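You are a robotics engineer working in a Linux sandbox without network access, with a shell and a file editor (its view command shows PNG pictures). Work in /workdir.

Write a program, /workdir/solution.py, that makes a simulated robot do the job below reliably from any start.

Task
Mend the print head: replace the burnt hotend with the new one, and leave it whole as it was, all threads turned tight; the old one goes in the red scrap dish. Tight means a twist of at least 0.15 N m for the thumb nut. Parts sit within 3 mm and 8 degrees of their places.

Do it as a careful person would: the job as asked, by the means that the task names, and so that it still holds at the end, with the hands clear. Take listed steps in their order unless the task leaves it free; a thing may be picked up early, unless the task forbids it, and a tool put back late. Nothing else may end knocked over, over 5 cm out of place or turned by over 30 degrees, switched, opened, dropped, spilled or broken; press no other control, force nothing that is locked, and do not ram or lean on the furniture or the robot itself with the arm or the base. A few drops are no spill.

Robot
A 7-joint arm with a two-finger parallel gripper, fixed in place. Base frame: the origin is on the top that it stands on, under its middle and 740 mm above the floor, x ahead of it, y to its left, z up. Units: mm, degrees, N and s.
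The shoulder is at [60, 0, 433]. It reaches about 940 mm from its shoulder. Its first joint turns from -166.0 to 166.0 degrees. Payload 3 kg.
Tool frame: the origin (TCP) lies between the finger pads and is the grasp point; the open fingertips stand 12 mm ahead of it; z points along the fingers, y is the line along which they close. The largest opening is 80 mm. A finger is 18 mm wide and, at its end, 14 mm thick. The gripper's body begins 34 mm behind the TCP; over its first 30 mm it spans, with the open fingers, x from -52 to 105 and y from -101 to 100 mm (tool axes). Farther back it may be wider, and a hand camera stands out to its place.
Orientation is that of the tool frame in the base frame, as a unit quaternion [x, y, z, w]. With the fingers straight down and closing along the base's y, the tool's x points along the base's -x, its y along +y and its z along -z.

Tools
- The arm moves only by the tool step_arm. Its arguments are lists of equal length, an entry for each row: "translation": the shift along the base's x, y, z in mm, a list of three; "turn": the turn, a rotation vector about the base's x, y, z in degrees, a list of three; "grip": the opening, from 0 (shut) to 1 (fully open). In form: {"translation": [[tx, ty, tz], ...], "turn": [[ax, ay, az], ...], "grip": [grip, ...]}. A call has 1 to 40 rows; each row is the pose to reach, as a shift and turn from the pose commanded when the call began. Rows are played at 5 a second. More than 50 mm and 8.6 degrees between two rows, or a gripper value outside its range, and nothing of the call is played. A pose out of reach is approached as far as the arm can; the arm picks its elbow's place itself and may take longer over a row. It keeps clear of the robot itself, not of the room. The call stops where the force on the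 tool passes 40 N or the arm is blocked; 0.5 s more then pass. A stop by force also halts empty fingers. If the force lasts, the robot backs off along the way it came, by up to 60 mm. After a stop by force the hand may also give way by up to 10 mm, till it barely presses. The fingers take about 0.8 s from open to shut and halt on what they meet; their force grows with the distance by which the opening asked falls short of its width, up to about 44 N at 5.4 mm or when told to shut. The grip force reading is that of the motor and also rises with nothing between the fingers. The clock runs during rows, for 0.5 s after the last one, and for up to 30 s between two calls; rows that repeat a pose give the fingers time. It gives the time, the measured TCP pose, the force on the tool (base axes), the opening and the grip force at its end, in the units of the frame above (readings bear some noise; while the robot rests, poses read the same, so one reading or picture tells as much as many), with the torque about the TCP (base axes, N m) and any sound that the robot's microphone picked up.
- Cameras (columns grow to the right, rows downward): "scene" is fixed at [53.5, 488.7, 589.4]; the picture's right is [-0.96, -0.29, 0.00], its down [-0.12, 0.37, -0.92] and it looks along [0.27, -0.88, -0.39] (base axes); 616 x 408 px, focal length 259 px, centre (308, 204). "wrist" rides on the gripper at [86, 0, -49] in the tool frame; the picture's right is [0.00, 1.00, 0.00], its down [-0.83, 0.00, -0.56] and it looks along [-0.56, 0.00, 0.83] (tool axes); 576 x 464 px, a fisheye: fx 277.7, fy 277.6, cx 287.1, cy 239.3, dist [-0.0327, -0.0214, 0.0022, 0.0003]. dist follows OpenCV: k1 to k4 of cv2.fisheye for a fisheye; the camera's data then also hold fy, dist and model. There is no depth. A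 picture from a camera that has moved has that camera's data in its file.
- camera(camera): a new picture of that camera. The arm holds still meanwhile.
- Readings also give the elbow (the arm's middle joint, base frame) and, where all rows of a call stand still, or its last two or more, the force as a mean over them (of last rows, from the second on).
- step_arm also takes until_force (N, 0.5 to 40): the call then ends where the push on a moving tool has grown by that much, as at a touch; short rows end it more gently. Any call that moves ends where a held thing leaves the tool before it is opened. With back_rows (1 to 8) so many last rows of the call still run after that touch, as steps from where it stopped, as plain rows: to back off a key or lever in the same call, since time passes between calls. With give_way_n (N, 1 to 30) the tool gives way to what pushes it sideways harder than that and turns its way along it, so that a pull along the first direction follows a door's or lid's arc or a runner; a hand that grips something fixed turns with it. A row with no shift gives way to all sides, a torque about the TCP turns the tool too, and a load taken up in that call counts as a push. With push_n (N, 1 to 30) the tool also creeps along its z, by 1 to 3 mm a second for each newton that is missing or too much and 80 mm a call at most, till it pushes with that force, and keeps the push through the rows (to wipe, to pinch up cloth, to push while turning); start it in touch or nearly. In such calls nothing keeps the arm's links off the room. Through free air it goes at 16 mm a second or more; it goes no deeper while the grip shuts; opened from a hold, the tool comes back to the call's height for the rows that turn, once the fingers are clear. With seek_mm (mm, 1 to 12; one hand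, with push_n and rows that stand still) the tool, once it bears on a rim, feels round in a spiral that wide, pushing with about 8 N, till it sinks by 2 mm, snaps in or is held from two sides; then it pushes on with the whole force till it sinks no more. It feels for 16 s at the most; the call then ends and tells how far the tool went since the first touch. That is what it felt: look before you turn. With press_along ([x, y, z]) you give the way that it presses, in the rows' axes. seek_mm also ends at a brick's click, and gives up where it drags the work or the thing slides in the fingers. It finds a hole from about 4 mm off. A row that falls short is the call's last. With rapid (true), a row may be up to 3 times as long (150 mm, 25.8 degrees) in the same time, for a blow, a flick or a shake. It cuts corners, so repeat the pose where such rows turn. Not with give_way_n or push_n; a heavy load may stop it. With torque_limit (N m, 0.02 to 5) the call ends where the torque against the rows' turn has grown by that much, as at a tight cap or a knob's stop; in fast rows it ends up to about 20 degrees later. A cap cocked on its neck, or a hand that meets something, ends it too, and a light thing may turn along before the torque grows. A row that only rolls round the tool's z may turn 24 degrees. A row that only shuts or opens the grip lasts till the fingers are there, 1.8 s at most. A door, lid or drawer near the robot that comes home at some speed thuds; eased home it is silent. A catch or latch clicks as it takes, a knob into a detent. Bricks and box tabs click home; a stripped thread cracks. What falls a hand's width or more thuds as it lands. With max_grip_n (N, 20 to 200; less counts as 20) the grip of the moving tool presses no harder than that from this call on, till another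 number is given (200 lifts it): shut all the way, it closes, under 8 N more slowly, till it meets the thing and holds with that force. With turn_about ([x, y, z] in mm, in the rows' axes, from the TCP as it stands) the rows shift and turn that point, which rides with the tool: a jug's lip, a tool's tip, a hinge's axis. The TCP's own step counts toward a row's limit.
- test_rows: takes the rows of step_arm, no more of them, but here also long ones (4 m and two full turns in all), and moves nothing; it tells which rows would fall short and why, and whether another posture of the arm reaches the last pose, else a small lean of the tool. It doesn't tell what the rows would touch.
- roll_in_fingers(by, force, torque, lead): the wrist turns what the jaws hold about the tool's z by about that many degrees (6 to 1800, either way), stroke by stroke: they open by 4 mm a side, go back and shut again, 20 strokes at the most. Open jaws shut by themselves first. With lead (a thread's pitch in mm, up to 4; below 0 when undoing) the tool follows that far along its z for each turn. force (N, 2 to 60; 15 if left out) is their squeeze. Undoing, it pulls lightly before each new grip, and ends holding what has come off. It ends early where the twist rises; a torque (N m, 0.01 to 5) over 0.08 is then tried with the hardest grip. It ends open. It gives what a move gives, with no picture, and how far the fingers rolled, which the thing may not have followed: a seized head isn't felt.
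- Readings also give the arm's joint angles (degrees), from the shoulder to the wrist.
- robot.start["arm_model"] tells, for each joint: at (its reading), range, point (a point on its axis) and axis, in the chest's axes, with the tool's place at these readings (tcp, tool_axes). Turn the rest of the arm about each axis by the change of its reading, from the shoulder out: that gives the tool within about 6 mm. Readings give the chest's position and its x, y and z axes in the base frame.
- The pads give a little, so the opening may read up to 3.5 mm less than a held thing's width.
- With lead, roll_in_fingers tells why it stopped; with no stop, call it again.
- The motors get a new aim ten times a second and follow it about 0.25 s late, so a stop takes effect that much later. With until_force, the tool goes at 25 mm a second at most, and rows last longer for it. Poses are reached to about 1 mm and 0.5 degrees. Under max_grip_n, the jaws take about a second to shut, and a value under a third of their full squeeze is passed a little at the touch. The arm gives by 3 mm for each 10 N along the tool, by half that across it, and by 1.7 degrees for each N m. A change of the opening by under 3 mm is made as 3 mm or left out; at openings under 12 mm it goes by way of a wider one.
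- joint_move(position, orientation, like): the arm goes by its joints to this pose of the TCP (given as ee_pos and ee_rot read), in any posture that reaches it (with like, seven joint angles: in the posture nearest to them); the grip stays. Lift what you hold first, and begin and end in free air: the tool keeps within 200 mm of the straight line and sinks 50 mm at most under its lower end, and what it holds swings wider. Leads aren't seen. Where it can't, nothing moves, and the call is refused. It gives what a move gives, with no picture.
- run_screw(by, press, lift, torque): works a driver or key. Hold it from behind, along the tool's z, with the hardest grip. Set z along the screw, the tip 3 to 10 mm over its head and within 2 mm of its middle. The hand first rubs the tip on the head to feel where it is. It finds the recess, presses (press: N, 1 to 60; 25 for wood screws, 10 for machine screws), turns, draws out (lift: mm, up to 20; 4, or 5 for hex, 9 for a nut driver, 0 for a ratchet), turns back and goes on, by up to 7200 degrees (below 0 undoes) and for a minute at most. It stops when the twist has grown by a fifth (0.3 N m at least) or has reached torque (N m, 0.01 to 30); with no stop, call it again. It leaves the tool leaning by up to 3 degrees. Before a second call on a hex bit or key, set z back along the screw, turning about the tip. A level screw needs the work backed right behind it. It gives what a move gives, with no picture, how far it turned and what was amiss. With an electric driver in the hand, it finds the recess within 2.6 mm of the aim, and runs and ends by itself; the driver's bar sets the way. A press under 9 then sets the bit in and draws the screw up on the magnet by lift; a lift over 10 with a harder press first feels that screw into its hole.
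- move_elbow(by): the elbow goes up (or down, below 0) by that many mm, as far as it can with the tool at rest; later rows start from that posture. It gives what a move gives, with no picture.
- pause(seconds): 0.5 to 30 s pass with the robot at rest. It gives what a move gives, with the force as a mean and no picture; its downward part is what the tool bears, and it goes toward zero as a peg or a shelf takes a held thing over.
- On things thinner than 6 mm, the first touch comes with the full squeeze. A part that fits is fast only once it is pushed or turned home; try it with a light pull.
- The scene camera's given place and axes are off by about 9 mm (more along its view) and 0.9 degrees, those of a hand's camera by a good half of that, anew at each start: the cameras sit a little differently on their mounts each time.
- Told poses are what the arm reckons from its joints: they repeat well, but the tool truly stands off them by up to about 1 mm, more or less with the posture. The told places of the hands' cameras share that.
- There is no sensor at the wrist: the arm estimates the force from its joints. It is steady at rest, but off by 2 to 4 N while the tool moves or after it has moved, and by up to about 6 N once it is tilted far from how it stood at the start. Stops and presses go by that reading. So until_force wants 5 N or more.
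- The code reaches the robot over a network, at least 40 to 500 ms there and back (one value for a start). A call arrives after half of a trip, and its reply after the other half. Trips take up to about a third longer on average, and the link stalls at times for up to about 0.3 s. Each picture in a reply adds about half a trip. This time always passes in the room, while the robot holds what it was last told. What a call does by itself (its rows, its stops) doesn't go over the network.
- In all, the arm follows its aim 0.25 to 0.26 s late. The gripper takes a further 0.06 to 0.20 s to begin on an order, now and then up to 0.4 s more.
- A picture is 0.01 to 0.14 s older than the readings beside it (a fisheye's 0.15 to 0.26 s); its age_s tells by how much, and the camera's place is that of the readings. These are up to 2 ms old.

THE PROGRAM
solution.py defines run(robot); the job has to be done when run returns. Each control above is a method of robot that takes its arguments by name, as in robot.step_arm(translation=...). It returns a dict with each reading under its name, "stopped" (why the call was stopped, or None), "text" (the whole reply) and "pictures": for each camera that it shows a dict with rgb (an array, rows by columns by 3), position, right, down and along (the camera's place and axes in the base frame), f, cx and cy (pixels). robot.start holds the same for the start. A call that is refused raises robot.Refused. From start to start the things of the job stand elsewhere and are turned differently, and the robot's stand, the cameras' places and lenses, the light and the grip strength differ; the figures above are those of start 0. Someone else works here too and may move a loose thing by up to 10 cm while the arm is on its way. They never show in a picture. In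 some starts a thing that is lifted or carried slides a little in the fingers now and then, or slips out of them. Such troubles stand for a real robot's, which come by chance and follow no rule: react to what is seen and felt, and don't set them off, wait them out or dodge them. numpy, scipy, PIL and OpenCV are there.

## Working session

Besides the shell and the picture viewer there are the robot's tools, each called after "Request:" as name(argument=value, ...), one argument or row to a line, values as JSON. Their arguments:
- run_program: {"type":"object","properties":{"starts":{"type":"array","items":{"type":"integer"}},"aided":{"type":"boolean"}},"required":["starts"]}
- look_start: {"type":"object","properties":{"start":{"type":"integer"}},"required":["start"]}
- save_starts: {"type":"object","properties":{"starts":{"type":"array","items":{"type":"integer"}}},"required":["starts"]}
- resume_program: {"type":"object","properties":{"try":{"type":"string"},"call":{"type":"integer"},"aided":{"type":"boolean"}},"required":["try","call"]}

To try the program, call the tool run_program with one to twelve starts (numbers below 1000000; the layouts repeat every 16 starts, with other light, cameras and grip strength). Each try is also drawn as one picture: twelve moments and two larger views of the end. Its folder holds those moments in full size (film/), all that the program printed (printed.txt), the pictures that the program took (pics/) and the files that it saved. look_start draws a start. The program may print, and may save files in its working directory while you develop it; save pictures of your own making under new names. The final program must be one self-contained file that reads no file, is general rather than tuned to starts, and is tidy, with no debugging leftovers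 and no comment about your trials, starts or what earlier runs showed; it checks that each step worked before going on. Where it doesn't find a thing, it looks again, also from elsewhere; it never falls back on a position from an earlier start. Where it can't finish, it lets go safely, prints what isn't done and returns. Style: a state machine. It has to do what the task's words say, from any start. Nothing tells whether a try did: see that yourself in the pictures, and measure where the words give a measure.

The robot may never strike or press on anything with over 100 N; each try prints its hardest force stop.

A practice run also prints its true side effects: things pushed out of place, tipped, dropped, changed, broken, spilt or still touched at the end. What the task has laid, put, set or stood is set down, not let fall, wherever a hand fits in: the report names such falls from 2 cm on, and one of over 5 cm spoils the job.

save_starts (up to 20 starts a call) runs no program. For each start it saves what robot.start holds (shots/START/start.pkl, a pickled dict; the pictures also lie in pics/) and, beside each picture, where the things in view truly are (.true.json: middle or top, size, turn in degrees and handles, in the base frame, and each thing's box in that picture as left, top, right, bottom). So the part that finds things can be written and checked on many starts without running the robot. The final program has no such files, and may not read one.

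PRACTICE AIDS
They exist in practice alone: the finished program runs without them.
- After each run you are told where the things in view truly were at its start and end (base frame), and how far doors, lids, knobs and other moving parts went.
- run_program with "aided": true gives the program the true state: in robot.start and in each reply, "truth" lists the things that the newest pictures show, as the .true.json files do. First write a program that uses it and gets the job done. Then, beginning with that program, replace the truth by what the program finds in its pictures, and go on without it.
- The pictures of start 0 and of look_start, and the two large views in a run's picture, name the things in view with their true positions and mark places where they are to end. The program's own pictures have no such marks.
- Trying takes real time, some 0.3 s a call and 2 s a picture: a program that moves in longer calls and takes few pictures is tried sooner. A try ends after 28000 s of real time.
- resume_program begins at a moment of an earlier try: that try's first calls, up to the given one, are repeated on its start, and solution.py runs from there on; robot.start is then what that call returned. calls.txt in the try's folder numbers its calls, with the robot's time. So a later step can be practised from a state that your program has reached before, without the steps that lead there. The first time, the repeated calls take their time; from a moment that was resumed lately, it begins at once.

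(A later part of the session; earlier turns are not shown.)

```bash
cd /workdir/dev; cat p2_vision.py
```

```text
# ---------------------------------------------------------------- pictures

OTHER = 100                 # added to the colour codes of other bodies in a painted picture


def grown(mask, pixels):
    return cv2.dilate(mask.view(np.uint8), np.ones((2 * pixels + 1,) * 2, np.uint8)).view(bool)


def middle_of(mask):
    moments = cv2.moments(mask.view(np.uint8), True)
    return np.array([moments["m10"], moments["m01"]]) / max(moments["m00"], 1)


def blobs(mask, least_area):
    """The largest patches of a mask, with small gaps closed."""
    labels, _ = ndimage.label(~grown(~grown(mask, 2), 2))
    areas = np.bincount(labels.ravel())[1:]
    return [labels == i + 1 for i in np.argsort(-areas)[:8] if areas[i] >= least_area]


class View:
    """A wrist picture, with the pose and the opening of the tool that took it."""

    FIELD = 1.02                    # the lens shows this many radians around its axis
    PALM_X, PALM_Z = 30.0, -31.0    # the edge of the gripper's body that bounds the view

    def __init__(self, picture, tool, opening, mount):
        self.lens = picture
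        self.tool = tool
        self.fingers = (finger_model(round(opening)), tool)
        self.told = np.eye(4)
        self.told[:3] = np.column_stack(
            [picture[key] for key in ("right", "down", "along", "position")])
        self.frame = self.told @ mount
        rgb = picture["rgb"].astype(np.float32)
        self.brightness = np.percentile(rgb.max(2), 70)
        self.image = cv2.GaussianBlur(rgb, (0, 0), 0.6) * np.float32(150 / max(self.brightness, 10))
        self.shape = rgb.shape[:2]

    @property
    def eye(self):
        return self.frame[:3, 3]

    def _bent(self, angle):
        k, square = self.lens["dist"], angle * angle
        return angle * (1 + square * (k[0] + square * (k[1] + square * (k[2] + square * k[3]))))

    def project(self, points):
        x, y, z = np.moveaxis((np.asarray(points, float) - self.eye) @ self.frame[:3, :3], -1, 0)
        radius = np.maximum(np.hypot(x, y), 1e-9)
        scale = self._bent(np.minimum(np.arctan2(radius, z), 1.5)) / radius
        return np.stack([self.lens["cx"] + self.lens["f"] * x * scale,
                         self.lens["cy"] + self.lens["fy"] * y * scale], -1)

    def slopes(self, points):
        """How the points' pixels move with the points."""
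        pixels = self.project(points)
        return np.stack([self.project(points + 0.01 * axis) - pixels for axis in np.eye(3)], -1) * 100

    def rays(self, pixels):
        pixels = np.asarray(pixels, float)
        x = (pixels[..., 0] - self.lens["cx"]) / self.lens["f"]
        y = (pixels[..., 1] - self.lens["cy"]) / self.lens["fy"]
        radius = np.maximum(np.hypot(x, y), 1e-9)
        angles = np.linspace(0, 1.5, 600)
        angle = np.interp(radius, self._bent(angles), angles)
        local = np.stack([x / radius * np.sin(angle), y / radius * np.sin(angle), np.cos(angle)], -1)
        return local @ self.frame[:3, :3].T

    def at_height(self, pixels, height):
        """Where the pixels' rays come down to a level plane."""
        rays = self.rays(pixels)
        return self.eye + rays * (height - self.eye[2]) / np.minimum(rays[..., 2:], -1e-3)

    def in_field(self, points):
        """Which points lie in the picture and not behind the gripper's body."""
        sight = points - self.eye
        sight = sight / np.linalg.norm(sight, axis=-1, keepdims=True)
        pixels = self.project(points)
        eye = carry(inverse(self.tool), self.eye)
        palm_normal = self.tool[:3, :3] @ (self.PALM_Z - eye[2], 0, eye[0] - self.PALM_X)
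        return ((sight @ self.frame[:3, 2] > np.cos(self.FIELD)) & (sight @ palm_normal > 0)
                & (pixels > 3).all(-1) & (pixels < np.array(self.shape[::-1]) - 4).all(-1))

    def hidden(self, points, bodies):
        """Which points lie behind the fingers or behind one of the (model, pose) bodies."""
        return behind(points, self.eye, [self.fingers, *bodies])

    def paint(self, bodies, others=()):
        """The colour codes that the bodies should show; the high and near solids come on top."""
        layers = []
        for offset, group in ((0, bodies), (OTHER, others)):
            for model, frame in group:
                corners = carry(frame, model.corners)
                outlines = np.split((self.project(corners) * 16).astype(np.int32),
                                    model.first_corners[1:])
                low = np.minimum.reduceat(corners, model.first_corners)
                high = np.maximum.reduceat(corners, model.first_corners)
                ranks = high[:, 2] - np.linalg.norm(((low + high) / 2 - self.eye)[:, :2], axis=1) / 2
                layers += zip(ranks, [solid.code + offset for solid in model.solids], outlines)
        canvas = np.zeros(self.shape, np.uint8)
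        for _, code, outline in sorted(layers, key=lambda layer: layer[0]):
            cv2.fillConvexPoly(canvas, cv2.convexHull(outline), code, shift=4)
        return canvas

    def sample(self, pixels):
        pixels = pixels.astype(np.float32)
        return cv2.remap(self.image, pixels[..., 0], pixels[..., 1], cv2.INTER_CUBIC)

    def valid(self):
        """The pixels that show the room rather than the hand or the lens's rim."""
        grid = np.dstack(np.meshgrid(np.arange(self.shape[1]), np.arange(self.shape[0])))
        return self.in_field(self.eye + self.rays(grid) * 100) & (self.paint([self.fingers]) == 0)

    def colours(self):
        """Masks of the table and of the parts' colours, judged against the table's hue."""
        logs = cv2.GaussianBlur(np.log(self.image + 3), (0, 0), 1.0)
        red, green, blue = np.moveaxis(logs, -1, 0)
        value = np.exp(logs.max(2))
        warm, sandy = red - green, green - blue
        lit = self.valid & (value > 11)
        brown = lit & (warm > 0.05) & (warm < 0.6) & (sandy > 0.05) & (sandy < 0.75) & (value > 60)
        if brown.sum() > 2000:
            warm, sandy = warm - np.median(warm[brown]), sandy - np.median(sandy[brown])
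        else:
            lit &= False
        shade = np.minimum(5 / value, 0.16)     # in the shade, the light comes off the table
        warm -= shade
        rich = warm + sandy > 0.17 + 2.3 * shade
        reddish = warm - 0.2 * sandy > 0.7 * shade
        deep = sandy < 0.18 - 5 / value
        return {
            "table": lit & (np.abs(warm - 0.3 * sandy) < 0.14) & (warm + sandy > -0.46) & ~rich,
            "red": lit & (warm > 0.05) & (warm - sandy > 0.42) & deep,
            "orange": lit & rich & reddish & ~deep,
            "yellow": lit & (sandy > 0.42) & ~reddish,
            "blue": lit & (warm < -0.2) & (sandy < -0.58),
            "black": self.valid & (value < 63),
        }


def behind(points, eye, bodies):
    """Which points one of the (model, pose) bodies hides from the eye."""
    hidden = np.zeros(len(points), bool)
    for model, frame in bodies:
        back = inverse(frame)
        hidden |= model.hides(carry(back, points), carry(back, eye))
    return hidden


# ---------------------------------------------------------------- fitting models to edges

EDGE_NOISE = 1.0            # pixels; generous, as neighbouring edge points err together


def find_edges(view, points, tangents, reach):
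    """Search across projected model edges for edges in the picture.

    Gives each edge's offset in pixels, its weight (0 where none was found), and how the
    offset changes when the point moves.
    """
    slopes = view.slopes(points)
    along = np.einsum("nij,nj->ni", slopes, tangents)
    length = np.linalg.norm(along, axis=1)
    along /= np.maximum(length, 1e-9)[:, None]
    across = np.column_stack([-along[:, 1], along[:, 0]])
    steps = np.arange(-reach - 1, reach + 1.01, 0.25)
    line = view.project(points)[:, None] + across[:, None] * steps[None, :, None]
    profile = sum(view.sample(line + side * along[:, None]) for side in (-1, 0, 1)) / 3
    contrast = np.linalg.norm(profile[:, 4:] - profile[:, :-4], axis=2)
    before, middle, after = contrast[:, :-2], contrast[:, 1:-1], contrast[:, 2:]
    steps = steps[3:-3]
    merit = ((middle >= before) & (middle > after)) * middle * np.exp(-(steps / reach) ** 2 / 0.72)
    best = np.arange(len(points)), merit.argmax(1)
    bend = np.minimum(before[best] - 2 * middle[best] + after[best], -1e-6)
    offset = steps[best[1]] + 0.125 * (before[best] - after[best]) / bend
    found = (merit[best] > 0) & (middle[best] > 6) & (length > 0.25 * np.median(length))
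    weight = found * np.minimum(1, middle[best] / 20)
    return np.where(found, offset, 0), weight, np.einsum("ni,nij->nj", across, slopes)


def match_edges(view, bodies, others, reach):
    """The bodies' edge points that show in a view, with what find_edges gives for them."""
    points, tangents = [], []
    for i, (model, frame) in enumerate(bodies):
        index = model.edges_seen(carry(inverse(frame), view.eye))
        own = carry(frame, model.points[index])
        shown = view.in_field(own) & ~view.hidden(own, [*bodies[:i], *bodies[i + 1:], *others])
        points.append(own[shown])
        tangents.append(model.tangents[index][shown] @ frame[:3, :3].T)
    points = np.vstack(points)
    if not len(points):
        return points, np.zeros(0), np.zeros(0), points
    return points, *find_edges(view, points, np.vstack(tangents), reach)


def match_patches(view, bodies, reach):
    """Like match_edges, for the middles of the coloured patches: rough, but from afar."""
    painted = view.paint(bodies)
    points, offsets = [], []
    for colour in ("yellow", "blue", "orange"):
        expected = (painted == COLOURS.index(colour)) & view.valid
        seen = view.colours[colour] & grown(expected, reach)
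        if expected.sum() > 30 and seen.sum() > 0.25 * expected.sum():
            points.append(view.at_height(middle_of(expected), 68))
            offsets.append(middle_of(seen) - middle_of(expected))
    points = np.reshape(points, (-1, 3))
    return (np.repeat(points, 2, 0), np.ravel(offsets), np.ones(2 * len(points)),
            view.slopes(points).reshape(-1, 3))


def robust_step(rows, offsets, weights, stiffness, drift, reach):
    """A weighted least squares step that ignores stray edges and respects a prior."""
    step = np.zeros(rows.shape[1])
    for _ in range(6):
        trust = (weights / EDGE_NOISE) ** 2 / (1 + ((offsets - rows @ step) / (reach / 4)) ** 2)
        step = np.linalg.solve(rows.T @ (rows * trust[:, None]) + np.diag(stiffness),
                               rows.T @ (trust * offsets) - stiffness * drift)
    return step


def support_of(rows, offsets, weights, step):
    """The share of a model's visible edges that the picture confirms after a step."""
    return np.sum((weights > 0) * np.exp(-((offsets - rows @ step) / 0.8) ** 2)) / max(len(rows), 30)


def align(views, model, frame, slack, others, axes=np.eye(3)):
    """Fit a model's pose to the edges in some views; gives the pose and its support.

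    The slack tells how far it may shift along the axes and turn about them.
    """
    stiffness, drift = 1 / np.square(slack), np.zeros(6)
    for reach in (4, 3, 2, 1.5, 1.5):
        matches = [match_edges(view, [(model, frame)], others, reach) for view in views]
        points, offsets, weights, slopes = map(np.concatenate, zip(*matches))
        pivot = carry(frame, model.middle)
        rows = np.hstack([slopes @ axes, np.radians(np.cross(points - pivot, slopes)) @ axes])
        step = robust_step(rows, offsets, weights, stiffness, drift, reach)
        frame = nudged(frame, np.concatenate([axes @ step[:3], axes @ step[3:]]), pivot)
        drift += step
    return frame, support_of(rows, offsets, weights, step)


def whole_head(head):
    """The bodies of the assembled print head."""
    kinds = (HOTEND_KIND, CLAMP_KIND, NUT_KIND, DUCT_KIND)
    return [(CARRIAGE, head)] + [(kind.model, head @ kind.seat) for kind in kinds]


def calibrate(views, head):
    """Fit the whole head's pose and the camera's seat on the hand to several views together.

    Each view may also be a little off in place, as the arm is. Gives the head, the camera's
    true pose in its told one, and the views' edge support.
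    """
    count = 12 + 3 * len(views)
    slack = [20, 20, 0.01, 0.01, 0.01, 20] + [5, 5, 5, 0.7, 0.7, 0.7] + [0.15] * (count - 12)
    stiffness, drift, mount = 1 / np.square(slack), np.zeros(count), np.eye(4)
    for reach in (40, 30, 20, 10, 8, 6, 5, 4, 3, 2, 2, 1.5, 1.5):
        blocks = []
        for number, view in enumerate(views):
            own = slice(12 + 3 * number, 15 + 3 * number)
            view.frame = shifted(view.told @ mount, drift[own])
            points, offsets, weights, slopes = (
                match_patches(view, whole_head(head), reach) if reach > 10
                else match_edges(view, whole_head(head), [], reach))
            rows = np.zeros((len(points), count))
            rows[:, :3], rows[:, own] = slopes, -slopes
            rows[:, 3:6] = np.radians(np.cross(points - head[:3, 3], slopes))
            rows[:, 6:9] = -slopes @ view.frame[:3, :3]
            rows[:, 9:12] = -np.radians(np.cross(points - view.eye, slopes)) @ view.frame[:3, :3]
            blocks.append((rows, offsets, weights))
        step = robust_step(*map(np.concatenate, zip(*blocks)), stiffness, drift, reach)
        head = nudged(head, step[:6], head[:3, 3])
        mount = mount @ pose(*step[6:9], turn=step[9:12])
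        drift += step
    for view in views:
        view.frame = view.told @ mount
    return head, mount, [support_of(*part, step) for part in blocks]


# ---------------------------------------------------------------- finding things

WORK_RADIUS = 420.0         # things are looked for this far round the head


def share(mask, region):
    return np.count_nonzero(mask & region) / max(np.count_nonzero(region), 1)


def spot_head(view):
    """The rough pose of the assembled head, or None. A drawing of it has no table round it."""
    best, best_score = None, 0.4
    for blob in blobs(view.colours["yellow"], 30):
        nut = view.at_height(middle_of(blob), NUT_KIND.seat[2, 3] + NUT.middle[2])
        if np.linalg.norm(nut - view.eye) > 700:
            continue
        for yaw in range(0, 360, 6):
            head = pose(*nut[:2], 0, yaw) @ pose(*-NUT_KIND.seat[:2, 3])
            painted = view.paint(whole_head(head))
            shares = [share(view.colours[colour], painted == COLOURS.index(colour))
                      for colour in ("yellow", "blue", "orange", "black")]
            around = grown(painted > 0, 16) & ~grown(painted > 0, 6) & view.valid
            score = np.prod(shares) ** 0.25 * min(1, share(view.colours["table"], around) / 0.5)
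            if score > best_score:
                best, best_score = head, score
    return best


def agreement(views, kind, frame, others):
    """How well the colours in the views agree with a thing in a pose, from 0 to 1.

    In front of another body of its colour, they tell neither for it nor against it.
    """
    code = COLOURS.index(kind.colour)
    alike = [body for body in others if any(solid.code == code for solid in body[0].solids)]
    hits = faults = 0
    for view in views:
        painted, seen = view.paint([(kind.model, frame)], others), view.colours[kind.colour]
        body = (painted > 0) & (painted < OTHER) & view.valid
        expected = (painted == code) & view.valid
        missing = expected & ~seen
        stray = seen & grown(body, 25) & ~expected & ~grown(painted == code + OTHER, 4)
        moot = 0.45 * np.count_nonzero(expected & seen & (view.paint(alike) == code)) if alike else 0
        hits += np.count_nonzero(expected & seen) - moot
        faults += (np.count_nonzero(missing) - 0.7 * np.count_nonzero(missing & view.colours["black"])
                   + np.count_nonzero(stray) + moot
                   + 0.5 * np.count_nonzero(body & ~expected & view.colours["table"]))
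    return hits / max(hits + faults, 60)


def climb(views, kind, frame, steps, others, axes=np.eye(3)):
    """Move a pose along the axes, and turn it about them, while the colours agree better."""
    score = agreement(views, kind, frame, others)
    moves = [sign * row for row in np.diag(steps) if row.any() for sign in (1, -1)]
    for scale in (1, 1, 0.5, 0.5, 0.25, 0.25):
        for move in moves:
            step = scale * np.concatenate([axes @ move[:3], axes @ move[3:]])
            for _ in range(6):
                moved = nudged(frame, step, carry(frame, kind.model.middle))
                moved_score = agreement(views, kind, moved, others)
                if moved_score <= score + 1e-3:
                    break
                frame, score = moved, moved_score
    return frame


def wrong_end_shows(view, nut):
    """Whether a view tells that the nut lies the other way round.

    Only its top has a hollow, and the far wall of that shows as a dark arc.
    """
    eye = carry(inverse(nut), view.eye)
    top_shows = bool(eye[2] > NUT.middle[2])
    end = np.array([0, 0, NUT_ENDS[top_shows]])
    if abs(eye[2] - end[2]) < 0.62 * np.linalg.norm(eye - end) or np.linalg.norm(eye) > 260:
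        return False
    spokes = end + np.pad(ring(24), ((0, 0), (0, 1)))[:, None] * np.arange(6, 11.1, 0.25)[:, None]
    light = view.sample(view.project(carry(nut, spokes)))[..., :2].sum(2) + 10
    banks = np.minimum(np.maximum.accumulate(light, 1), np.maximum.accumulate(light[:, ::-1], 1)[:, ::-1])
    return (np.percentile((1 - light / banks).max(1), 80) > 0.055) != top_shows


def heater_lights(views, hotend, others):
    """How light the darker parts of a hotend's block are, in each view that shows it."""
    grid = itertools.product(range(-4, 5, 2), HEATER_Y + np.array([-3, 0, 3]), (6, 9, 12))
    points = carry(hotend, list(grid))
    for view in views:
        shown = points[view.in_field(points) & ~view.hidden(points, [(BARREL, hotend), *others])]
        if len(shown) > 10:
            yield np.percentile(view.sample(view.project(shown)[None])[..., 1], 20)


def doubt(views, kind, frame, others):
    """How far the shading speaks against a thing: the nut's wrong end, or the other hotend."""
    if kind is NUT_KIND:
        return 0.3 * any(wrong_end_shows(view, frame) for view in views)
    lights = list(heater_lights(views, frame, others)) if kind.model is HOTEND else []
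    return 0.6 * (bool(lights) and (max(lights) < 32) != (kind is BURNT_KIND))


def rolled(hotend, roll):
    return hotend @ pose(z=HOTEND_AXIS, turn=(0, roll, 0)) @ pose(z=-HOTEND_AXIS)


def missed_roll(views, hotend, others):
    """How far a hotend's pose has to be rolled about its axis for the block's edges to fit."""
    def support(roll):
        frame = rolled(hotend, roll)
        matches = [match_edges(view, [(HEATER, frame)], [(BARREL, frame), *others], 3) for view in views]
        _, offsets, weights, _ = map(np.concatenate, zip(*matches))
        return np.sum(weights * np.exp(-(offsets / 1.4) ** 2)) / max(len(offsets), 20) + 0.06 * (roll == 0)

    return max(range(0, 360, 4), key=support)


@dataclass
class Sighting:
    """A pose in which a thing was seen, and how well its edges and colours bear that out."""

    frame: np.ndarray
    support: float
    agreement: float

    @property
    def merit(self):
        """All else being equal, a thing is taken to be upright."""
        return self.support + self.agreement + 0.1 * (lean(self.frame) < 30)

    @property
    def sure(self):
        return self.support + self.agreement > 0.85 and (self.agreement > 0.45 or self.support > 0.6)


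def best_fit(views, kind, starts, slack, others, axes=np.eye(3)):
    """The best of the edge fits from several first guesses, and from poses that look alike."""
    def fit(guess):
        frame, support = align(views, kind.model, guess, slack, others, axes)
        return Sighting(frame, support,
                        agreement(views, kind, frame, others) - doubt(views, kind, frame, others))

    def best_from(guesses):
        return max(map(fit, guesses), key=lambda sighting: sighting.merit)

    best = best_from(starts)
    changes = kind.lookalikes if slack != FIRM or kind.round else ()
    for _ in range(3 if changes else 0):
        rival = best_from([best.frame @ change for change in changes])
        if rival.merit < best.merit + 0.01:
            break
        best = rival
    for _ in range(2 if kind is HOTEND_KIND and best.merit > 0.5 else 0):
        roll = missed_roll(views, best.frame, others)
        if not roll:
            break
        best = fit(rolled(best.frame, roll))
    return best


def likelier(plain, unusual, margin=0.12):
    """Of two sightings or Nones, the plain one, unless the other fits better by a margin."""
    return unusual if plain is None or unusual and unusual.merit > plain.merit + margin else plain


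LEVEL = (5, 5, 0.3, 0.05, 0.05, 10)     # the slack of a thing that lies on a known surface
LOOSE = (4, 4, 4, 8, 8, 8)              # of a thing that may lie any way
FIRM = (1, 1, 0.4, 0.3, 0.3, 0.5)       # of a thing that sits as expected, in the tool's axes
SLID = (3, 1, 3, 1, 8, 1.5)             # of a thing that has slid between the fingers


def fit_near(views, kind, expected, others, slack):
    """The sighting of a thing that should have an expected pose, but may have left it."""
    axes = views[0].tool[:3, :3]
    firm = best_fit(views, kind, [expected], FIRM, others, axes)
    rough = climb(views, kind, expected, 0.6 * np.where(np.greater(slack, 2), slack, 0), others, axes)
    moved = best_fit(views, kind, [expected, rough], slack, others, axes)
    LOG.note("firm", LOG.rel(expected, firm.frame), firm.support, firm.agreement, "moved", LOG.rel(expected, moved.frame), moved.support, moved.agreement)  # dev
    return likelier(firm, moved)


def is_bare(view, place, bodies):
    """Whether a view shows nothing but table round a place, as far as the bodies let it."""
    points = place + np.vstack([np.column_stack([radius * ring(24), np.zeros(24)])
                                for radius in (8, 16, 24, 32, 40, 48)])
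    points = points[view.in_field(points) & ~view.hidden(points, bodies)]
    column, row = np.round(view.project(points)).astype(int).T
    return len(points) > 50 and view.colours["table"][row, column].mean() > 0.93


def has_left(view, body, others):
    """The share of a body's outline in which a view shows the table instead."""
    painted = view.paint([body], others)
    outline = (painted > 0) & (painted < OTHER) & view.valid
    return share(view.colours["table"], outline) if np.count_nonzero(outline) > 100 else 0.0


def blocks_in_dish(view, dish, burnt):
    """The patches on the dish's red floor that may be a hotend's block, a burnt or a new one."""
    floor = (view.paint([(DISH_INSIDE, dish)]) > 0) & view.valid
    scale = view.lens["f"] / np.linalg.norm(view.eye - dish[:3, 3])
    plain = ~view.colours["red"] & ~view.colours["orange"] & (view.colours["black"] == burnt)
    return blobs(floor & plain, 70 * scale ** 2)


def patches_of(view, kind, others):
    """The patches of a kind's colour near the head (the first of the other bodies).

    Left out are those that a known body accounts for, and drawings, with no table round them.
    """
    painted, head = view.paint(others), others[0][1]
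    taken = grown(painted == COLOURS.index(kind.colour), 4)
    setting = view.colours["table"] | (painted > 0)
    return [blob for blob in blobs(view.colours[kind.colour] & ~taken, 40)
            if np.linalg.norm(view.at_height(middle_of(blob), 20) - head[:3, 3]) < WORK_RADIUS
            and share(setting, grown(blob, 12) & ~grown(blob, 4) & view.valid) > 0.3]


def spot_lying(views, kind, others):
    """The best sighting of a thing at rest on the table, or None; the last view leads."""
    view, guesses = views[-1], collections.defaultdict(list)
    for blob, rest in itertools.product(patches_of(view, kind, others), kind.rests):
        height = carry(kind.lying(0, 0, 0, rest), kind.model.middle)[2]
        place = view.at_height(middle_of(blob), height)
        scale = view.lens["f"] * kind.model.radius / np.linalg.norm(place - view.eye)
        if not 0.15 < np.count_nonzero(blob) / scale ** 2 < 4:
            continue
        for yaw in range(0, 360 if rest[0] % 180 or rest[1] else 360 // kind.symmetry, 15):
            frame = kind.lying(*place[:2], yaw, rest)
            own = view.paint([(kind.model, frame)], others) == COLOURS.index(kind.colour)
            if (own & view.valid).any():
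                frame = shifted(frame, place - view.at_height(middle_of(own & view.valid), height))
            guesses[rest].append((agreement([view], kind, frame, others), frame))
    leaders = [guess for group in guesses.values() for guess in sorted(group, key=lambda guess: -guess[0])[:3]]
    least = max([0.25] + [0.7 * score for score, _ in leaders])
    starts = [climb(views, kind, frame, (3, 3, 0, 0, 0, 6), others) for score, frame in leaders if score > least]
    return best_fit(views, kind, starts, LEVEL, others) if starts else None


def spot_in_dish(views, kind, dish, others):
    """The best sighting of a hotend in the dish, red on red, or None; the last view leads."""
    places = [views[-1].at_height(middle_of(blob), DISH_FLOOR + HOTEND_AXIS)
              for blob in blocks_in_dish(views[-1], dish, kind is BURNT_KIND)[:2]]
    starts = [pose(*place[:2], DISH_FLOOR, yaw) @ pose(y=-HEATER_Y)
              for place in places for yaw in range(0, 360, 8)]
    return best_fit(views, kind, starts, LOOSE, others) if starts else None


def spot_askew(views, kind, others):
    """The best sighting of a thing in any pose, where its patches in two views meet; or None."""
    eyes = np.array([view.eye for view in views])
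    sights = [[view.rays(middle_of(blob)) for blob in patches_of(view, kind, others)[:3]] for view in views]
    places = []
    for rays in map(np.array, itertools.product(*sights)):
        lengths = np.linalg.lstsq(rays.T * (1, -1), eyes[1] - eyes[0], rcond=None)[0]
        ends = eyes + rays * lengths[:, None]
        if np.linalg.norm(ends[0] - ends[1]) < 14 and -10 < ends[:, 2].mean() < 105 and max(lengths) < 450:
            places.append(ends.mean(0))
    tilts = [(0, 0, 0), (180, 0, 0)] + [(*(angle * axis), 0) for angle in (45, 90, 135) for axis in ring(8)
                                        if bearing(axis) % 360 < 360 / kind.symmetry - 1]
    guesses = [pose(*place, yaw) @ pose(turn=tilt) @ pose(*-kind.model.middle)
               for place in places[:2] for tilt in tilts for yaw in range(0, 360, 30)]
    for keep, steps in ((10, (4, 4, 4, 12, 12, 12)), (4, (2, 2, 2, 6, 6, 6))):
        guesses.sort(key=lambda frame: -agreement(views, kind, frame, others))
        guesses = [climb(views, kind, frame, steps, others) for frame in guesses[:keep]]
    return best_fit(views, kind, guesses, LOOSE, others) if guesses else None


class Ground:
    """A map of the table: where it is bare, and where something unknown stands on it."""

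    CELL = 5.0
    HALF = 110

    def __init__(self, centre):
        self.corner = centre[:2] - self.HALF * self.CELL
        cells = np.dstack(np.mgrid[:2 * self.HALF, :2 * self.HALF]) * self.CELL + self.corner
        self.points = np.dstack([cells, np.zeros(cells.shape[:2])])
        self.votes = np.zeros(cells.shape[:2], int)
        self.to_foreign = self.to_rim = np.zeros(cells.shape[:2])

    def add(self, view, bodies):
        shown = view.in_field(self.points)
        shown &= np.linalg.norm(self.points - view.eye, axis=2) < 2.2 * view.eye[2]
        column, row = np.round(view.project(self.points[shown])).astype(int).T
        table = view.colours["table"]
        known = grown((view.paint([], bodies) > 0) | view.colours["red"], 8)
        self.votes[shown] += (~grown(~table, 1))[row, column]
        self.votes[shown] -= 2 * (view.valid & ~table & ~known)[row, column]
        foreign = ndimage.binary_opening(self.votes < 0, np.ones((6, 6)))
        self.to_foreign = self._distance_to(self._distance_to(foreign) <= 60) + 60
        self.to_rim = self._distance_to(~ndimage.binary_closing(self.votes > 0))

    def _distance_to(self, mask):
        """Each cell's distance to a mask, negative inside it."""
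        if not mask.any():
            return np.full(mask.shape, self.HALF * self.CELL)
        return self.CELL * (ndimage.distance_transform_edt(~mask)
                            - ndimage.distance_transform_edt(mask))

    def _read(self, field, points):
        cells = (np.atleast_2d(points)[:, :2] - self.corner) / self.CELL
        return ndimage.map_coordinates(field, cells.T, order=1, mode="nearest")

    def room(self, point):
        """How far the bare table reaches round a point."""
        return self._read(self.to_rim, point)[0]

    def gap(self, points):
        """The points' least distance to the unknown things, which are low or lean away."""
        overhang = 0.52 * np.maximum(points[:, 2] - 5, 0)
        return np.min(self._read(self.to_foreign, points) + overhang)
```

```bash
cd /workdir/dev; cat p3_arm.py
```

```text
# ---------------------------------------------------------------- the arm

class Trouble(Exception):
    """A step has not worked."""


class Arm:
    """The robot's controls in terms of tool poses."""

    SPAN = 80.0                 # the largest opening
    REACH = 707.0               # from the shoulder to the wrist, with a little to spare
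    HAND, WRIST = 207.0, 88.0   # the wrist lies this far behind the TCP, and this far aside

    def __init__(self, robot):
        self.robot = robot
        model = robot.start["arm_model"]
        self.shoulder = np.add(robot.start["chest position"], model["point"][1])
        self.roll_middle = np.mean(model["range"][-1])
        self.roll_play = np.ptp(model["range"][-1]) / 2
        self.mount = np.eye(4)
        self.held_width = None
        self._read(robot.start)
        self.aim = self.tool
        self.lens = carry(inverse(self.tool), robot.start["pictures"]["wrist"]["position"])
        self.grip = min(1.0, self.width / self.SPAN)

    def _read(self, reply):
        turn = Rotation.from_quat(reply["ee_rot"]).as_rotvec(degrees=True)
        self.tool = pose(*reply["ee_pos"], turn=turn)
        self.width = reply["width"]
        self.force = np.array(reply["ft_force"])
        self.joints = reply["joint angles"]
        self.stopped = reply["stopped"] or ""
        LOG.call(self, reply)  # dev
        if self.held_width and self.width < self.held_width - 12:
            self.held_width, self.aim = None, self.tool
            raise Trouble("it has slipped out of the fingers")

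    def look(self):
        picture = self.robot.camera(camera="wrist")["pictures"]["wrist"]
        LOG.picture(self, picture)  # dev
        return View(picture, self.tool, self.width, self.mount)

    # -------- what the arm can do

    def bearing_of(self, tool):
        return bearing(tool[:3, 3] - self.shoulder)

    def roll_for(self, tool):
        """How far the last joint has to stand from its middle in a pose."""
        return wrapped(self.bearing_of(tool) - tilt_and_yaw(tool)[1] - self.roll_middle)

    def strain(self, tool):
        """How awkward a pose is: 0 at best, about 1 at the last joint's end, inf out of reach."""
        back = tool[:3, 3] - self.HAND * tool[:3, 2] - self.shoulder
        along = back @ tool[:3, 2]
        aside = np.linalg.norm(back - along * tool[:3, 2]) - self.WRIST
        roll = abs(self.roll_for(tool))
        if np.hypot(along, aside) > self.REACH or aside < 130 or roll > self.roll_play - 12:
            return np.inf
        return (roll / self.roll_play) ** 2

    def with_roll(self, tool, roll):
        """The pose turned about the vertical, so that the last joint stands that far from its middle."""
        return nudged(tool, np.array([0, 0, 0, 0, 0, self.roll_for(tool) - roll]), tool[:3, 3])

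    def path(self, start, goal, step=40.0, unwind=False):
        """Poses on a straight line; with unwind, they turn the way that the last joint allows."""
        (tilt, yaw), (goal_tilt, goal_yaw) = tilt_and_yaw(start), tilt_and_yaw(goal)
        shift, turn = goal[:3, 3] - start[:3, 3], 0
        if unwind:
            turn = (wrapped(self.bearing_of(goal) - self.bearing_of(start))
                    + self.joints[-1] - self.roll_middle - self.roll_for(goal))
        turn += wrapped(goal_yaw - yaw - turn)
        count = int(max(np.linalg.norm(shift) / step,
                        (abs(turn) + 1.5 * np.linalg.norm(goal_tilt - tilt)) / 8)) + 1
        return [pose(*(start[:3, 3] + part * shift), turn=tilt + part * (goal_tilt - tilt))
                @ hand_down(0, 0, 0, yaw + part * turn) for part in np.arange(1, count + 1) / count]

    # -------- moving

    def play(self, poses, **options):
        """Go through the poses; tells whether the last was reached without a stop."""
        for first in range(0, len(poses), 20):
            rows, start = poses[first:first + 20], self.aim
            self.aim = rows[-1]
            self._read(self.robot.step_arm(
                translation=[(row[:3, 3] - start[:3, 3]).tolist() for row in rows],
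                turn=[turn_between(start, row).tolist() for row in rows],
                grip=[self.grip] * len(rows), **options))
            if self.stopped:
                self.aim = self.tool
                return False
        return True

    def move(self, goal, step=40.0, **options):
        """Go straight to a pose and come to rest."""
        self._follow(self.path(self.aim, goal, step), **options)

    def travel(self, goal, **options):
        """Like move, through free air, where the arm's place shows what it is aiming at."""
        self._follow(self.path(self.aim, goal, 20 if self.held_width else 40, unwind=True), **options)
        step = np.concatenate([(self.tool - self.aim)[:3, 3], turn_between(self.aim, self.tool)])
        self.aim = nudged(self.aim, 0.3 * step, self.aim[:3, 3])

    def _follow(self, path, **options):
        if not self.play(path + path[-1:], **options):
            raise Trouble(f"the arm was held up ({self.stopped})")
        if max(gap_between(self.tool, self.aim)) > 13:
            self.aim = self.tool
            raise Trouble("the arm has fallen short")

    def touches(self, goal, force, step):
        """Feel straight toward a pose; tells whether a push of that force ended the move."""
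        return not self.play(self.path(self.aim, goal, step) + [goal], until_force=force)

    def settle(self, goal):
        """Go to a nearby pose, and make up for what friction in the joints leaves over."""
        self.move(goal, step=5, until_force=12)
        for _ in range(3):
            shift, turn = (goal - self.tool)[:3, 3], turn_between(self.tool, goal)
            if (np.abs(shift) < (0.3, 0.3, 0.6)).all() and (np.abs(turn) < 0.4).all():
                break
            step = np.concatenate([0.6 * shift, 0.5 * turn])
            self.move(nudged(self.aim, step, self.aim[:3, 3]), until_force=12)

    def resists_pull(self, height):
        """Aim that much higher than the tool stands; tells whether the held thing stays put."""
        before = self.tool[2, 3]
        self.move(raised(self.aim, before + height - self.aim[2, 3]), step=1.5)
        LOG.note("pull", self.tool[2, 3] - before, self.force)  # dev
        return self.tool[2, 3] - before < 0.35 * height

    # -------- the fingers

    def open(self, width=SPAN):
        self.held_width = None
        self.grip = min(1.0, width / self.SPAN)
        self.play([self.aim] * 2)

    def shut(self, width):
        """Grip a thing of about that width."""
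        self.grip = 0.0
        self.play([self.aim] * 5, max_grip_n=200)
        if not width - 4 < self.width < width + 2.5:
            raise Trouble(f"the fingers have shut to {self.width} mm instead of {width} mm")
        self.held_width = self.width

    def roll(self, by, lead, torque):
        """Turn a nut stroke by stroke; gives the reason why the turning ended."""
        self.held_width = None
        reply = self.robot.roll_in_fingers(by=by, force=50, lead=lead, torque=torque)
        self._read(reply)
        self.aim, self.grip = self.tool, min(1.0, self.width / self.SPAN)
        return self.stopped
```

```bash
cd /workdir/dev; sed -n 1,420p p4_job.py
```

```text
# ---------------------------------------------------------------- planning grips

TILTS = range(-49, 50, 7)


def cheapest(options, extra_cost):
    """The best of some (cost, option) pairs, given a further cost that is slow to work out."""
    best, least = None, np.inf
    for cost, option in sorted(options, key=lambda pair: pair[0]):
        if cost >= least:
            break
        cost += extra_cost(option)
        if cost < least:
            best, least = option, cost
    return best


@dataclass
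class Grip:
    """A pose of the tool on a thing, with the thing's width there and the opening beforehand."""

    tool: np.ndarray
    width: float
    opening: float


def grips_on(kind, frame):
    """The ways to take a thing as it lies, as (cost, grip) pairs.

    The usual grip is the cheapest; then come those from which it is most easily stood upright.
    """
    for twin in range(kind.symmetry):
        own = frame @ pose(yaw=360 * twin / kind.symmetry)
        tools = []
        if lean(own) < 25:
            tools.append((0.5 * (twin > 0 and kind.symmetry == 2), own @ kind.grip, kind.width))
        for rank, (point, direction, width) in enumerate(kind.pinches):
            across = own[:3, :3] @ direction
            if abs(across[2]) > 0.45:
                continue
            ahead = (across[2] * across - Z_AXIS) / np.sqrt(1 - across[2] ** 2)
            for side, tilt, back in itertools.product((1, -1), TILTS, (2, 6)):
                tool = pose(*carry(own, point))
                tool[:3, :3] = np.column_stack([np.cross(side * across, ahead), side * across, ahead])
                tool = tool @ pose(turn=(0, tilt, 0)) @ pose(z=-back)
                tool = raised(tool, max(0, 2.1 - lowest(finger_model(width + 16), tool)))
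                aside, _, depth = carry(inverse(tool) @ own, point)
                askew = 180 - lean(inverse(tool) @ own)
                if abs(aside) < 7 and depth < 9.5:
                    tools.append((3 + 0.1 * rank + 0.05 * depth + abs(aside) / 10 + askew / 20
                                  + abs(tilt) / 100, tool, width))
        for cost, tool, width in tools:
            yield cost, Grip(tool, width, min(width + 16, Arm.SPAN))
            yield cost + 0.6, Grip(tool, width, width + 8)


def pushes_on(model, frame, way):
    """Poses of the shut fingers just behind a thing, to push it along a way: (cost, pose) pairs."""
    points, middle = carry(frame, model.points), carry(frame, model.middle)
    across = np.cross(Z_AXIS, way)
    for yaw, tilt, aside, height in itertools.product(
            range(0, 360, 45), (0, -20, 20, -40, 40), (0, -7, 7), (4, 10)):
        tool = hand_down(*(middle + aside * across), bearing(way) + yaw) @ pose(turn=(0, tilt, 0))
        tool = raised(tool, lowest(model, frame) + height - lowest(finger_model(0), tool))
        tips = carry(tool, finger_model(0).points)
        tips = tips[tips[:, 2] < points[:, 2].max() + 3]
        yield ((yaw % 90 + abs(tilt)) / 50 + abs(aside) / 7 + height / 10,
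               shifted(tool, ((points @ way).min() - (tips @ way).max() - 3) * way))


def spiral(pitch, count):
    """Level shifts on a triangular grid, the shortest first."""
    shifts = [pitch * np.array([a + b / 2, b * 0.866, 0])
              for a, b in itertools.product(range(-3, 4), repeat=2)]
    return sorted(shifts, key=lambda shift: (round(np.linalg.norm(shift), 2), bearing(shift)))[:count]


# ---------------------------------------------------------------- the job

class State(enum.Enum):
    """The job's states. Each is a method of Job that gives the next state."""

    FIND_HEAD = "find_head"
    MEASURE_HEAD = "measure_head"
    SURVEY = "survey"
    CHOOSE = "choose"
    LOCATE = "locate"
    TAKE_OFF = "take_off"
    PICK_UP = "pick_up"
    MAKE_ROOM = "make_room"
    SHOVE = "shove"
    LIFT = "lift"
    PARK = "park"
    DISCARD = "discard"
    INSERT = "insert"
    TIGHTEN = "tighten"
    VERIFY = "verify"
    INSPECT = "inspect"
    RECOVER = "recover"
    GIVE_UP = "give_up"
    END = None


class Place(enum.Enum):
    SEAT = "on its seat"
    TABLE = "on the table"
    ASKEW = "lying on something else"
    HAND = "in the hand"
    UNKNOWN = "not seen in its place"
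    DISH = "in the scrap dish"


@dataclass(eq=False)
class Thing:
    """What is known of one thing at present."""

    name: str
    kind: Kind
    place: Place
    frame: np.ndarray = None        # its pose when last seen
    seat: np.ndarray = None         # its pose on the head, as seen from its grip

    @property
    def body(self):
        return self.kind.model, self.frame


class Job:
    """Strips the head down to the hotend, swaps that, and builds the head up again."""

    HEAD_TOP = 88.0
    CRUISE = 130.0          # at this height of the TCP a held part clears the head
    HIGH = 340.0            # at this height the hand clears all that is on the table
    HOVER = 50.0            # from this far back the hand looks at what it is about to take
    NUT_HEIGHT = 92.0       # the TCP turns the nut here, with the fingertips clear of the clamp
    PITCH = 0.8             # of the nut's thread
    PATIENCE = 12           # how often the work on one part may go wrong

    def __init__(self, robot):
        self.arm = Arm(robot)
        self.old = Thing("burnt hotend", BURNT_KIND, Place.SEAT)
        self.new = Thing("new hotend", HOTEND_KIND, Place.TABLE)
        self.clamp = Thing("clamp", CLAMP_KIND, Place.SEAT)
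        self.nut = Thing("thumb nut", NUT_KIND, Place.SEAT)
        self.duct = Thing("fan duct", DUCT_KIND, Place.SEAT)
        self.dish = Thing("scrap dish", DISH_KIND, Place.TABLE)
        self.stack = [self.new, self.clamp, self.nut, self.duct]
        self.head = self.ground = None
        self.views = []
        self.part = None            # the part in work
        self.purpose = None         # the state in which it is to be put down
        self.hold = None            # its pose in the tool's axes, while it is held
        self.failed = None          # the state that went wrong last
        self.vain = []              # poses of the tool that have been tried on it in vain
        self.laid = False           # whether the burnt hotend has been set down in the dish
        self.setbacks = collections.Counter()

    def run(self):
        state = State.FIND_HEAD
        while state is not State.END:
            LOG.state(self, state)  # dev
            try:
                state = getattr(self, state.value)()
            except (Trouble, self.arm.robot.Refused) as trouble:
                print(f"{self.part.name if self.part else 'print head'}, {state.value}: {trouble}")
                self.failed = state
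                self.setbacks[self.part] += 1
                state = State.RECOVER if self.setbacks[self.part] < self.PATIENCE else State.GIVE_UP
                state = LOG.trouble(self, state)  # dev

    # -------- getting about

    def bodies(self, *without):
        """The (model, pose) pairs of all that is known."""
        if self.hold is not None:
            self.part.frame = self.arm.tool @ self.hold
        things = [thing for thing in (self.old, self.dish, *self.stack) if thing not in without
                  and thing.frame is not None and thing.place is not Place.UNKNOWN]
        return [(CARRIAGE, self.head), (UNDERSIDE, self.head)] + [thing.body for thing in things]

    def loose_things(self):
        """The things that lie about, other than the part in work."""
        return [thing for thing in (self.dish, self.old, *self.stack)
                if thing is not self.part and thing.frame is not None
                and thing.place in (Place.TABLE, Place.ASKEW)]

    def over_head(self, x, y, z, yaw):
        return self.head @ hand_down(x, y, z, yaw)

    def clearance(self, tool, opening, bodies):
        """The least room round the hand, less what its bulkier parts should keep to spare."""
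        gaps = []
        for model, spare in ((finger_model(round(opening)), 0), (PALM, 3)):
            points = carry(tool, model.points)
            gaps += [points[:, 2].min() - spare if spare or points[:, 2].min() < 2 else np.inf,
                     self.ground.gap(points) - spare - 5]
            gaps += [gap_of_bodies((model, tool), body) - spare for body in bodies]
        return min(gaps)

    def crowding(self, tools, opening, bodies):
        """A cost for the hand's nearness to other things in some poses; inf where it would touch."""
        cost = 0.0
        for tool in tools:
            gap = self.clearance(tool, opening, bodies)
            if gap < 1:
                return np.inf
            cost = max(cost, 0.3 * (6 - gap))
        return cost

    def effort(self, tool):
        """A cost for going to a pose and being there."""
        arm = self.arm
        tries = sum(distance < 10 and angle < 25
                    for distance, angle in (gap_between(tool, vain) for vain in self.vain))
        return arm.strain(tool) + abs(arm.roll_for(tool) - arm.roll_for(arm.tool)) / 300 + 4 * tries

    def go(self, goal):
        """Go up, across and down to a pose; where room is short, turn in front of the head."""
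        arm = self.arm
        start, end = lifted_to(arm.aim, self.CRUISE), lifted_to(goal, self.CRUISE)
        stops = []
        if max(gap_between(start, end)) > 8:
            dip = max(tool[2, 3] - lowest(PALM, tool) for tool in [start] + arm.path(start, end, unwind=True))
            stops = [lifted_to(tool, self.HEAD_TOP + 15 + dip) for tool in (start, end)]
        if stops and self.ground:
            gaps = [self.ground.gap(carry(tool, PALM.corners))
                    for tool in stops[:1] + arm.path(*stops, unwind=True)]
            if min(gaps) < min(15, gaps[0] - 2, gaps[-1] - 2):
                front = carry(self.head, (0, -60, max(tool[2, 3] for tool in stops)))
                stops[1:1] = [shifted(tool, front - tool[:3, 3]) for tool in stops]
        for stop in stops + [goal]:
            if max(gap_between(arm.aim, stop)) < 0.5:
                continue
            if stop[2, 3] < self.CRUISE - 15:
                arm.travel(stop, until_force=15)
            else:
                arm.travel(stop)

    def look_from(self, tool):
        self.go(tool)
        return self.arm.look()

    def viewpoints(self, point, height, without):
        """Poses from which the hand can look at a point, the best first, from various sides."""
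        bodies = self.bodies(without)
        targets = point + np.column_stack([25 * ring(8), np.zeros(8)])
        options = []
        for yaw, ahead in itertools.product(range(0, 360, 30), (20, 70)):
            tool = shifted(pose(yaw=yaw) @ hand_down(ahead, 0, height, 0), (*point[:2], 0))
            hidden = behind(targets, carry(tool, self.arm.lens), bodies).mean()
            if self.ground.gap(carry(tool, PALM.corners)) > 15:
                options.append((self.effort(tool) + 4 * hidden + ahead / 300, tool))
        while options and min(cost for cost, _ in options) < np.inf:
            best = min(options, key=lambda option: option[0])[1]
            yield best
            options = [option for option in options if gap_between(option[1], best)[1] > 70]

    # -------- finding things

    def sight(self, thing, views):
        """Look for a thing in one or two views, and note its pose if it is plainly there."""
        kind, others = thing.kind, self.bodies(thing)
        lying, askew = spot_lying(views, kind, others), None
        if thing.place is Place.TABLE and thing.frame is not None:
            stayed = best_fit(views, kind, [kind.settled(thing.frame)], LEVEL, others)
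            near = lying and max(kind.misfit(lying.frame, stayed.frame)) < 8
            lying = likelier(stayed, lying, 0 if near else 0.12)
        if len(views) > 1 and thing is not self.dish:
            askew = spot_askew(views, kind, others)
        elif thing.place is Place.ASKEW:
            askew = fit_near(views, kind, thing.frame, others, LOOSE)
        sighting = likelier(lying, askew)
        if kind.model is HOTEND and self.dish.frame is not None and not (sighting and sighting.sure):
            sighting = askew = spot_in_dish(views, kind, self.dish.frame, others)
        LOG.sighting(thing, lying, askew, sighting)  # dev
        if not (sighting and sighting.sure):
            return False
        thing.place = Place.TABLE if sighting is lying else Place.ASKEW
        thing.frame = (sighting.frame if thing.frame is None
                       else kind.twin_nearest(sighting.frame, thing.frame))
        return True

    def review(self, view, besides=None):
        """Look again for the loose things that seem to have moved, as a view shows them."""
        for thing in self.loose_things():
            left = has_left(view, thing.body, self.bodies(thing))
            if thing is not besides and (left > 0.15 or patches_of(view, thing.kind, self.bodies())):
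                if not self.sight(thing, [view]) and left > 0.5:
                    thing.place = Place.UNKNOWN
                LOG.note("reviewed", thing.name, left, thing.place.name)  # dev
        return view

    def search(self, thing):
        """Find a thing: near its last place, and failing that all round the head."""
        looks = []
        if thing.frame is not None:
            middle = carry(thing.frame, thing.kind.model.middle)
            looks += [(middle, 170 if thing is self.dish else self.CRUISE), (middle, 240)]
        looks += [(carry(self.head, (x, y, 10)), 240) for x, y in (
            (0, 90), (-200, 40), (200, 40), (0, -170), (-220, -170), (220, -170))]
        for point, height in looks:
            views = []
            for tool in itertools.islice(self.viewpoints(point, height, thing), 3 if height < 240 else 2):
                views = views[-1:] + [self.review(self.look_from(tool), thing)]
                if (len(views) > 1 or thing.place is not Place.UNKNOWN) and self.sight(thing, views):
                    if self.hold is None:
                        self.ground.add(views[-1], self.bodies())
                    return views[-1]
        raise Trouble(f"the {thing.name} is not to be seen")

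    def hold_is_steady(self, view):
        """Note how the part sits in the fingers by now; tells whether that is plainly as before."""
        kind, expected = self.part.kind, view.tool @ self.hold
        sighting = fit_near([view], kind, expected, self.bodies(self.part), SLID)
        LOG.held(self, view, sighting)  # dev
        if sighting.sure:
            self.hold = inverse(view.tool) @ sighting.frame
        return sighting.sure and max(kind.misfit(sighting.frame, expected)) < 4

    # -------- states: taking stock

    def find_head(self):
        """Look over the table from high up, sweeping outward from where the hand is."""
        arm = self.arm
        arm.move(lifted_to(arm.aim, self.HIGH))
        arm.open()
        first = np.clip(arm.bearing_of(arm.tool), -60, 60)
        for turn in (0, 55, -55, 110, -110):
            if abs(first + turn) > 130:
                continue
            view = self.look_from(
                pose(*arm.shoulder[:2], 0, first + turn) @ hand_down(370, 0, self.HIGH, 0))
            self.head = spot_head(view)
            if self.head is not None:
                return State.MEASURE_HEAD
        raise Trouble("it is not to be seen" if view.brightness > 10 else "the pictures are black")

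    def measure_head(self):
        """Fit the head, and the camera's seat on the hand, to pictures from five sides."""
        views = [self.look_from(self.over_head(0, -70, 260, 90))]
        self.head = spot_head(views[0])
        if self.head is None:
            raise Trouble("it is not where it seemed to be")
        for place in ((0, -10, 180, 90), (15, -5, 118, 20), (0, 10, 118, 90), (-15, -5, 118, 160)):
            views.append(self.look_from(self.over_head(*place)))
        self.head, self.arm.mount, supports = calibrate(views, self.head)
        LOG.head(self, supports)  # dev
        if np.mean(supports) < 0.35:
            raise Trouble("its pictures do not agree with each other")
        for thing in (self.old, self.clamp, self.nut, self.duct):
            thing.frame = self.head @ thing.kind.seat
        self.views, self.ground = views, Ground(self.head[:3, 3])
        return State.SURVEY

    def survey(self):
        """Map the table, and make sure that the dish and the new hotend are there."""
        missing = [thing for thing in (self.dish, self.new)
                   if not any(self.sight(thing, [view]) for view in self.views)]
        for view in self.views:
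            self.ground.add(view, self.bodies())
        for thing in missing:
            self.search(thing)
        return State.CHOOSE

    def choose(self):
        """Pick the next part to move: first what is in the way, then the lowest one missing."""
        for self.part in (self.old, *self.stack):
            if self.part.place is Place.UNKNOWN:
                return State.LOCATE
        missing = [part for part in self.stack if part.place is not Place.SEAT]
        if not missing and self.old.place is Place.DISH:
            self.part = None
            return State.INSPECT
        covering = self.stack[self.stack.index(missing[0]) + 1:] if missing else []
        in_the_way = [part for part in covering if part.place is not Place.TABLE]
        in_the_way.sort(key=lambda part: part.place is Place.ASKEW)
        if in_the_way:
            self.part, self.purpose = in_the_way[-1], State.PARK
        elif self.old.place is not Place.DISH:
            self.part, self.purpose = self.old, State.DISCARD
        else:
            self.part, self.purpose = missing[0], State.INSERT
        offset = inverse(self.head @ self.part.kind.seat) @ self.part.frame
        on_stud = self.part is self.nut and np.hypot(*offset[:2, 3]) < 3 and offset[2, 3] < 8
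        return State.TAKE_OFF if self.part.place is Place.SEAT or on_stud else State.PICK_UP

    def scrap_is_in_dish(self):
        return bool(blocks_in_dish(self.search(self.dish), self.dish.frame, burnt=True))

    def locate(self):
        """Find out where a part has got to. One that has fallen into the dish is laid anew."""
        self.arm.open()
        if (self.part is self.old and (self.laid or self.setbacks[self.old] > self.PATIENCE / 2)
                and self.scrap_is_in_dish()):
            self.old.place = Place.DISH
        else:
            self.search(self.part)
        return State.CHOOSE

    # -------- states: taking a part

    def reach_for(self, grip):
        """From the hovering pose, feel the open fingers down to a grip."""
        self.arm.open(grip.opening)
        if self.arm.touches(grip.tool, 9, step=5):
            raise Trouble("the fingers have met something on their way")

    def take_off(self):
        """Take hold of a part on its seat, and note just how it sits."""
        arm, part, kind = self.arm, self.part, self.part.kind
        part.frame = self.head @ kind.seat
        tool = part.frame @ kind.grip
        if part is self.nut:
            tool = lifted_to(tool, self.NUT_HEIGHT)
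        self.go(raised(tool, 30))
        self.reach_for(Grip(tool, kind.width, kind.width + 16))
        if part.seat is None and part is not self.old:
            sighting = best_fit([arm.look()], kind, [part.frame], FIRM, self.bodies(part), tool[:3, :3])
```

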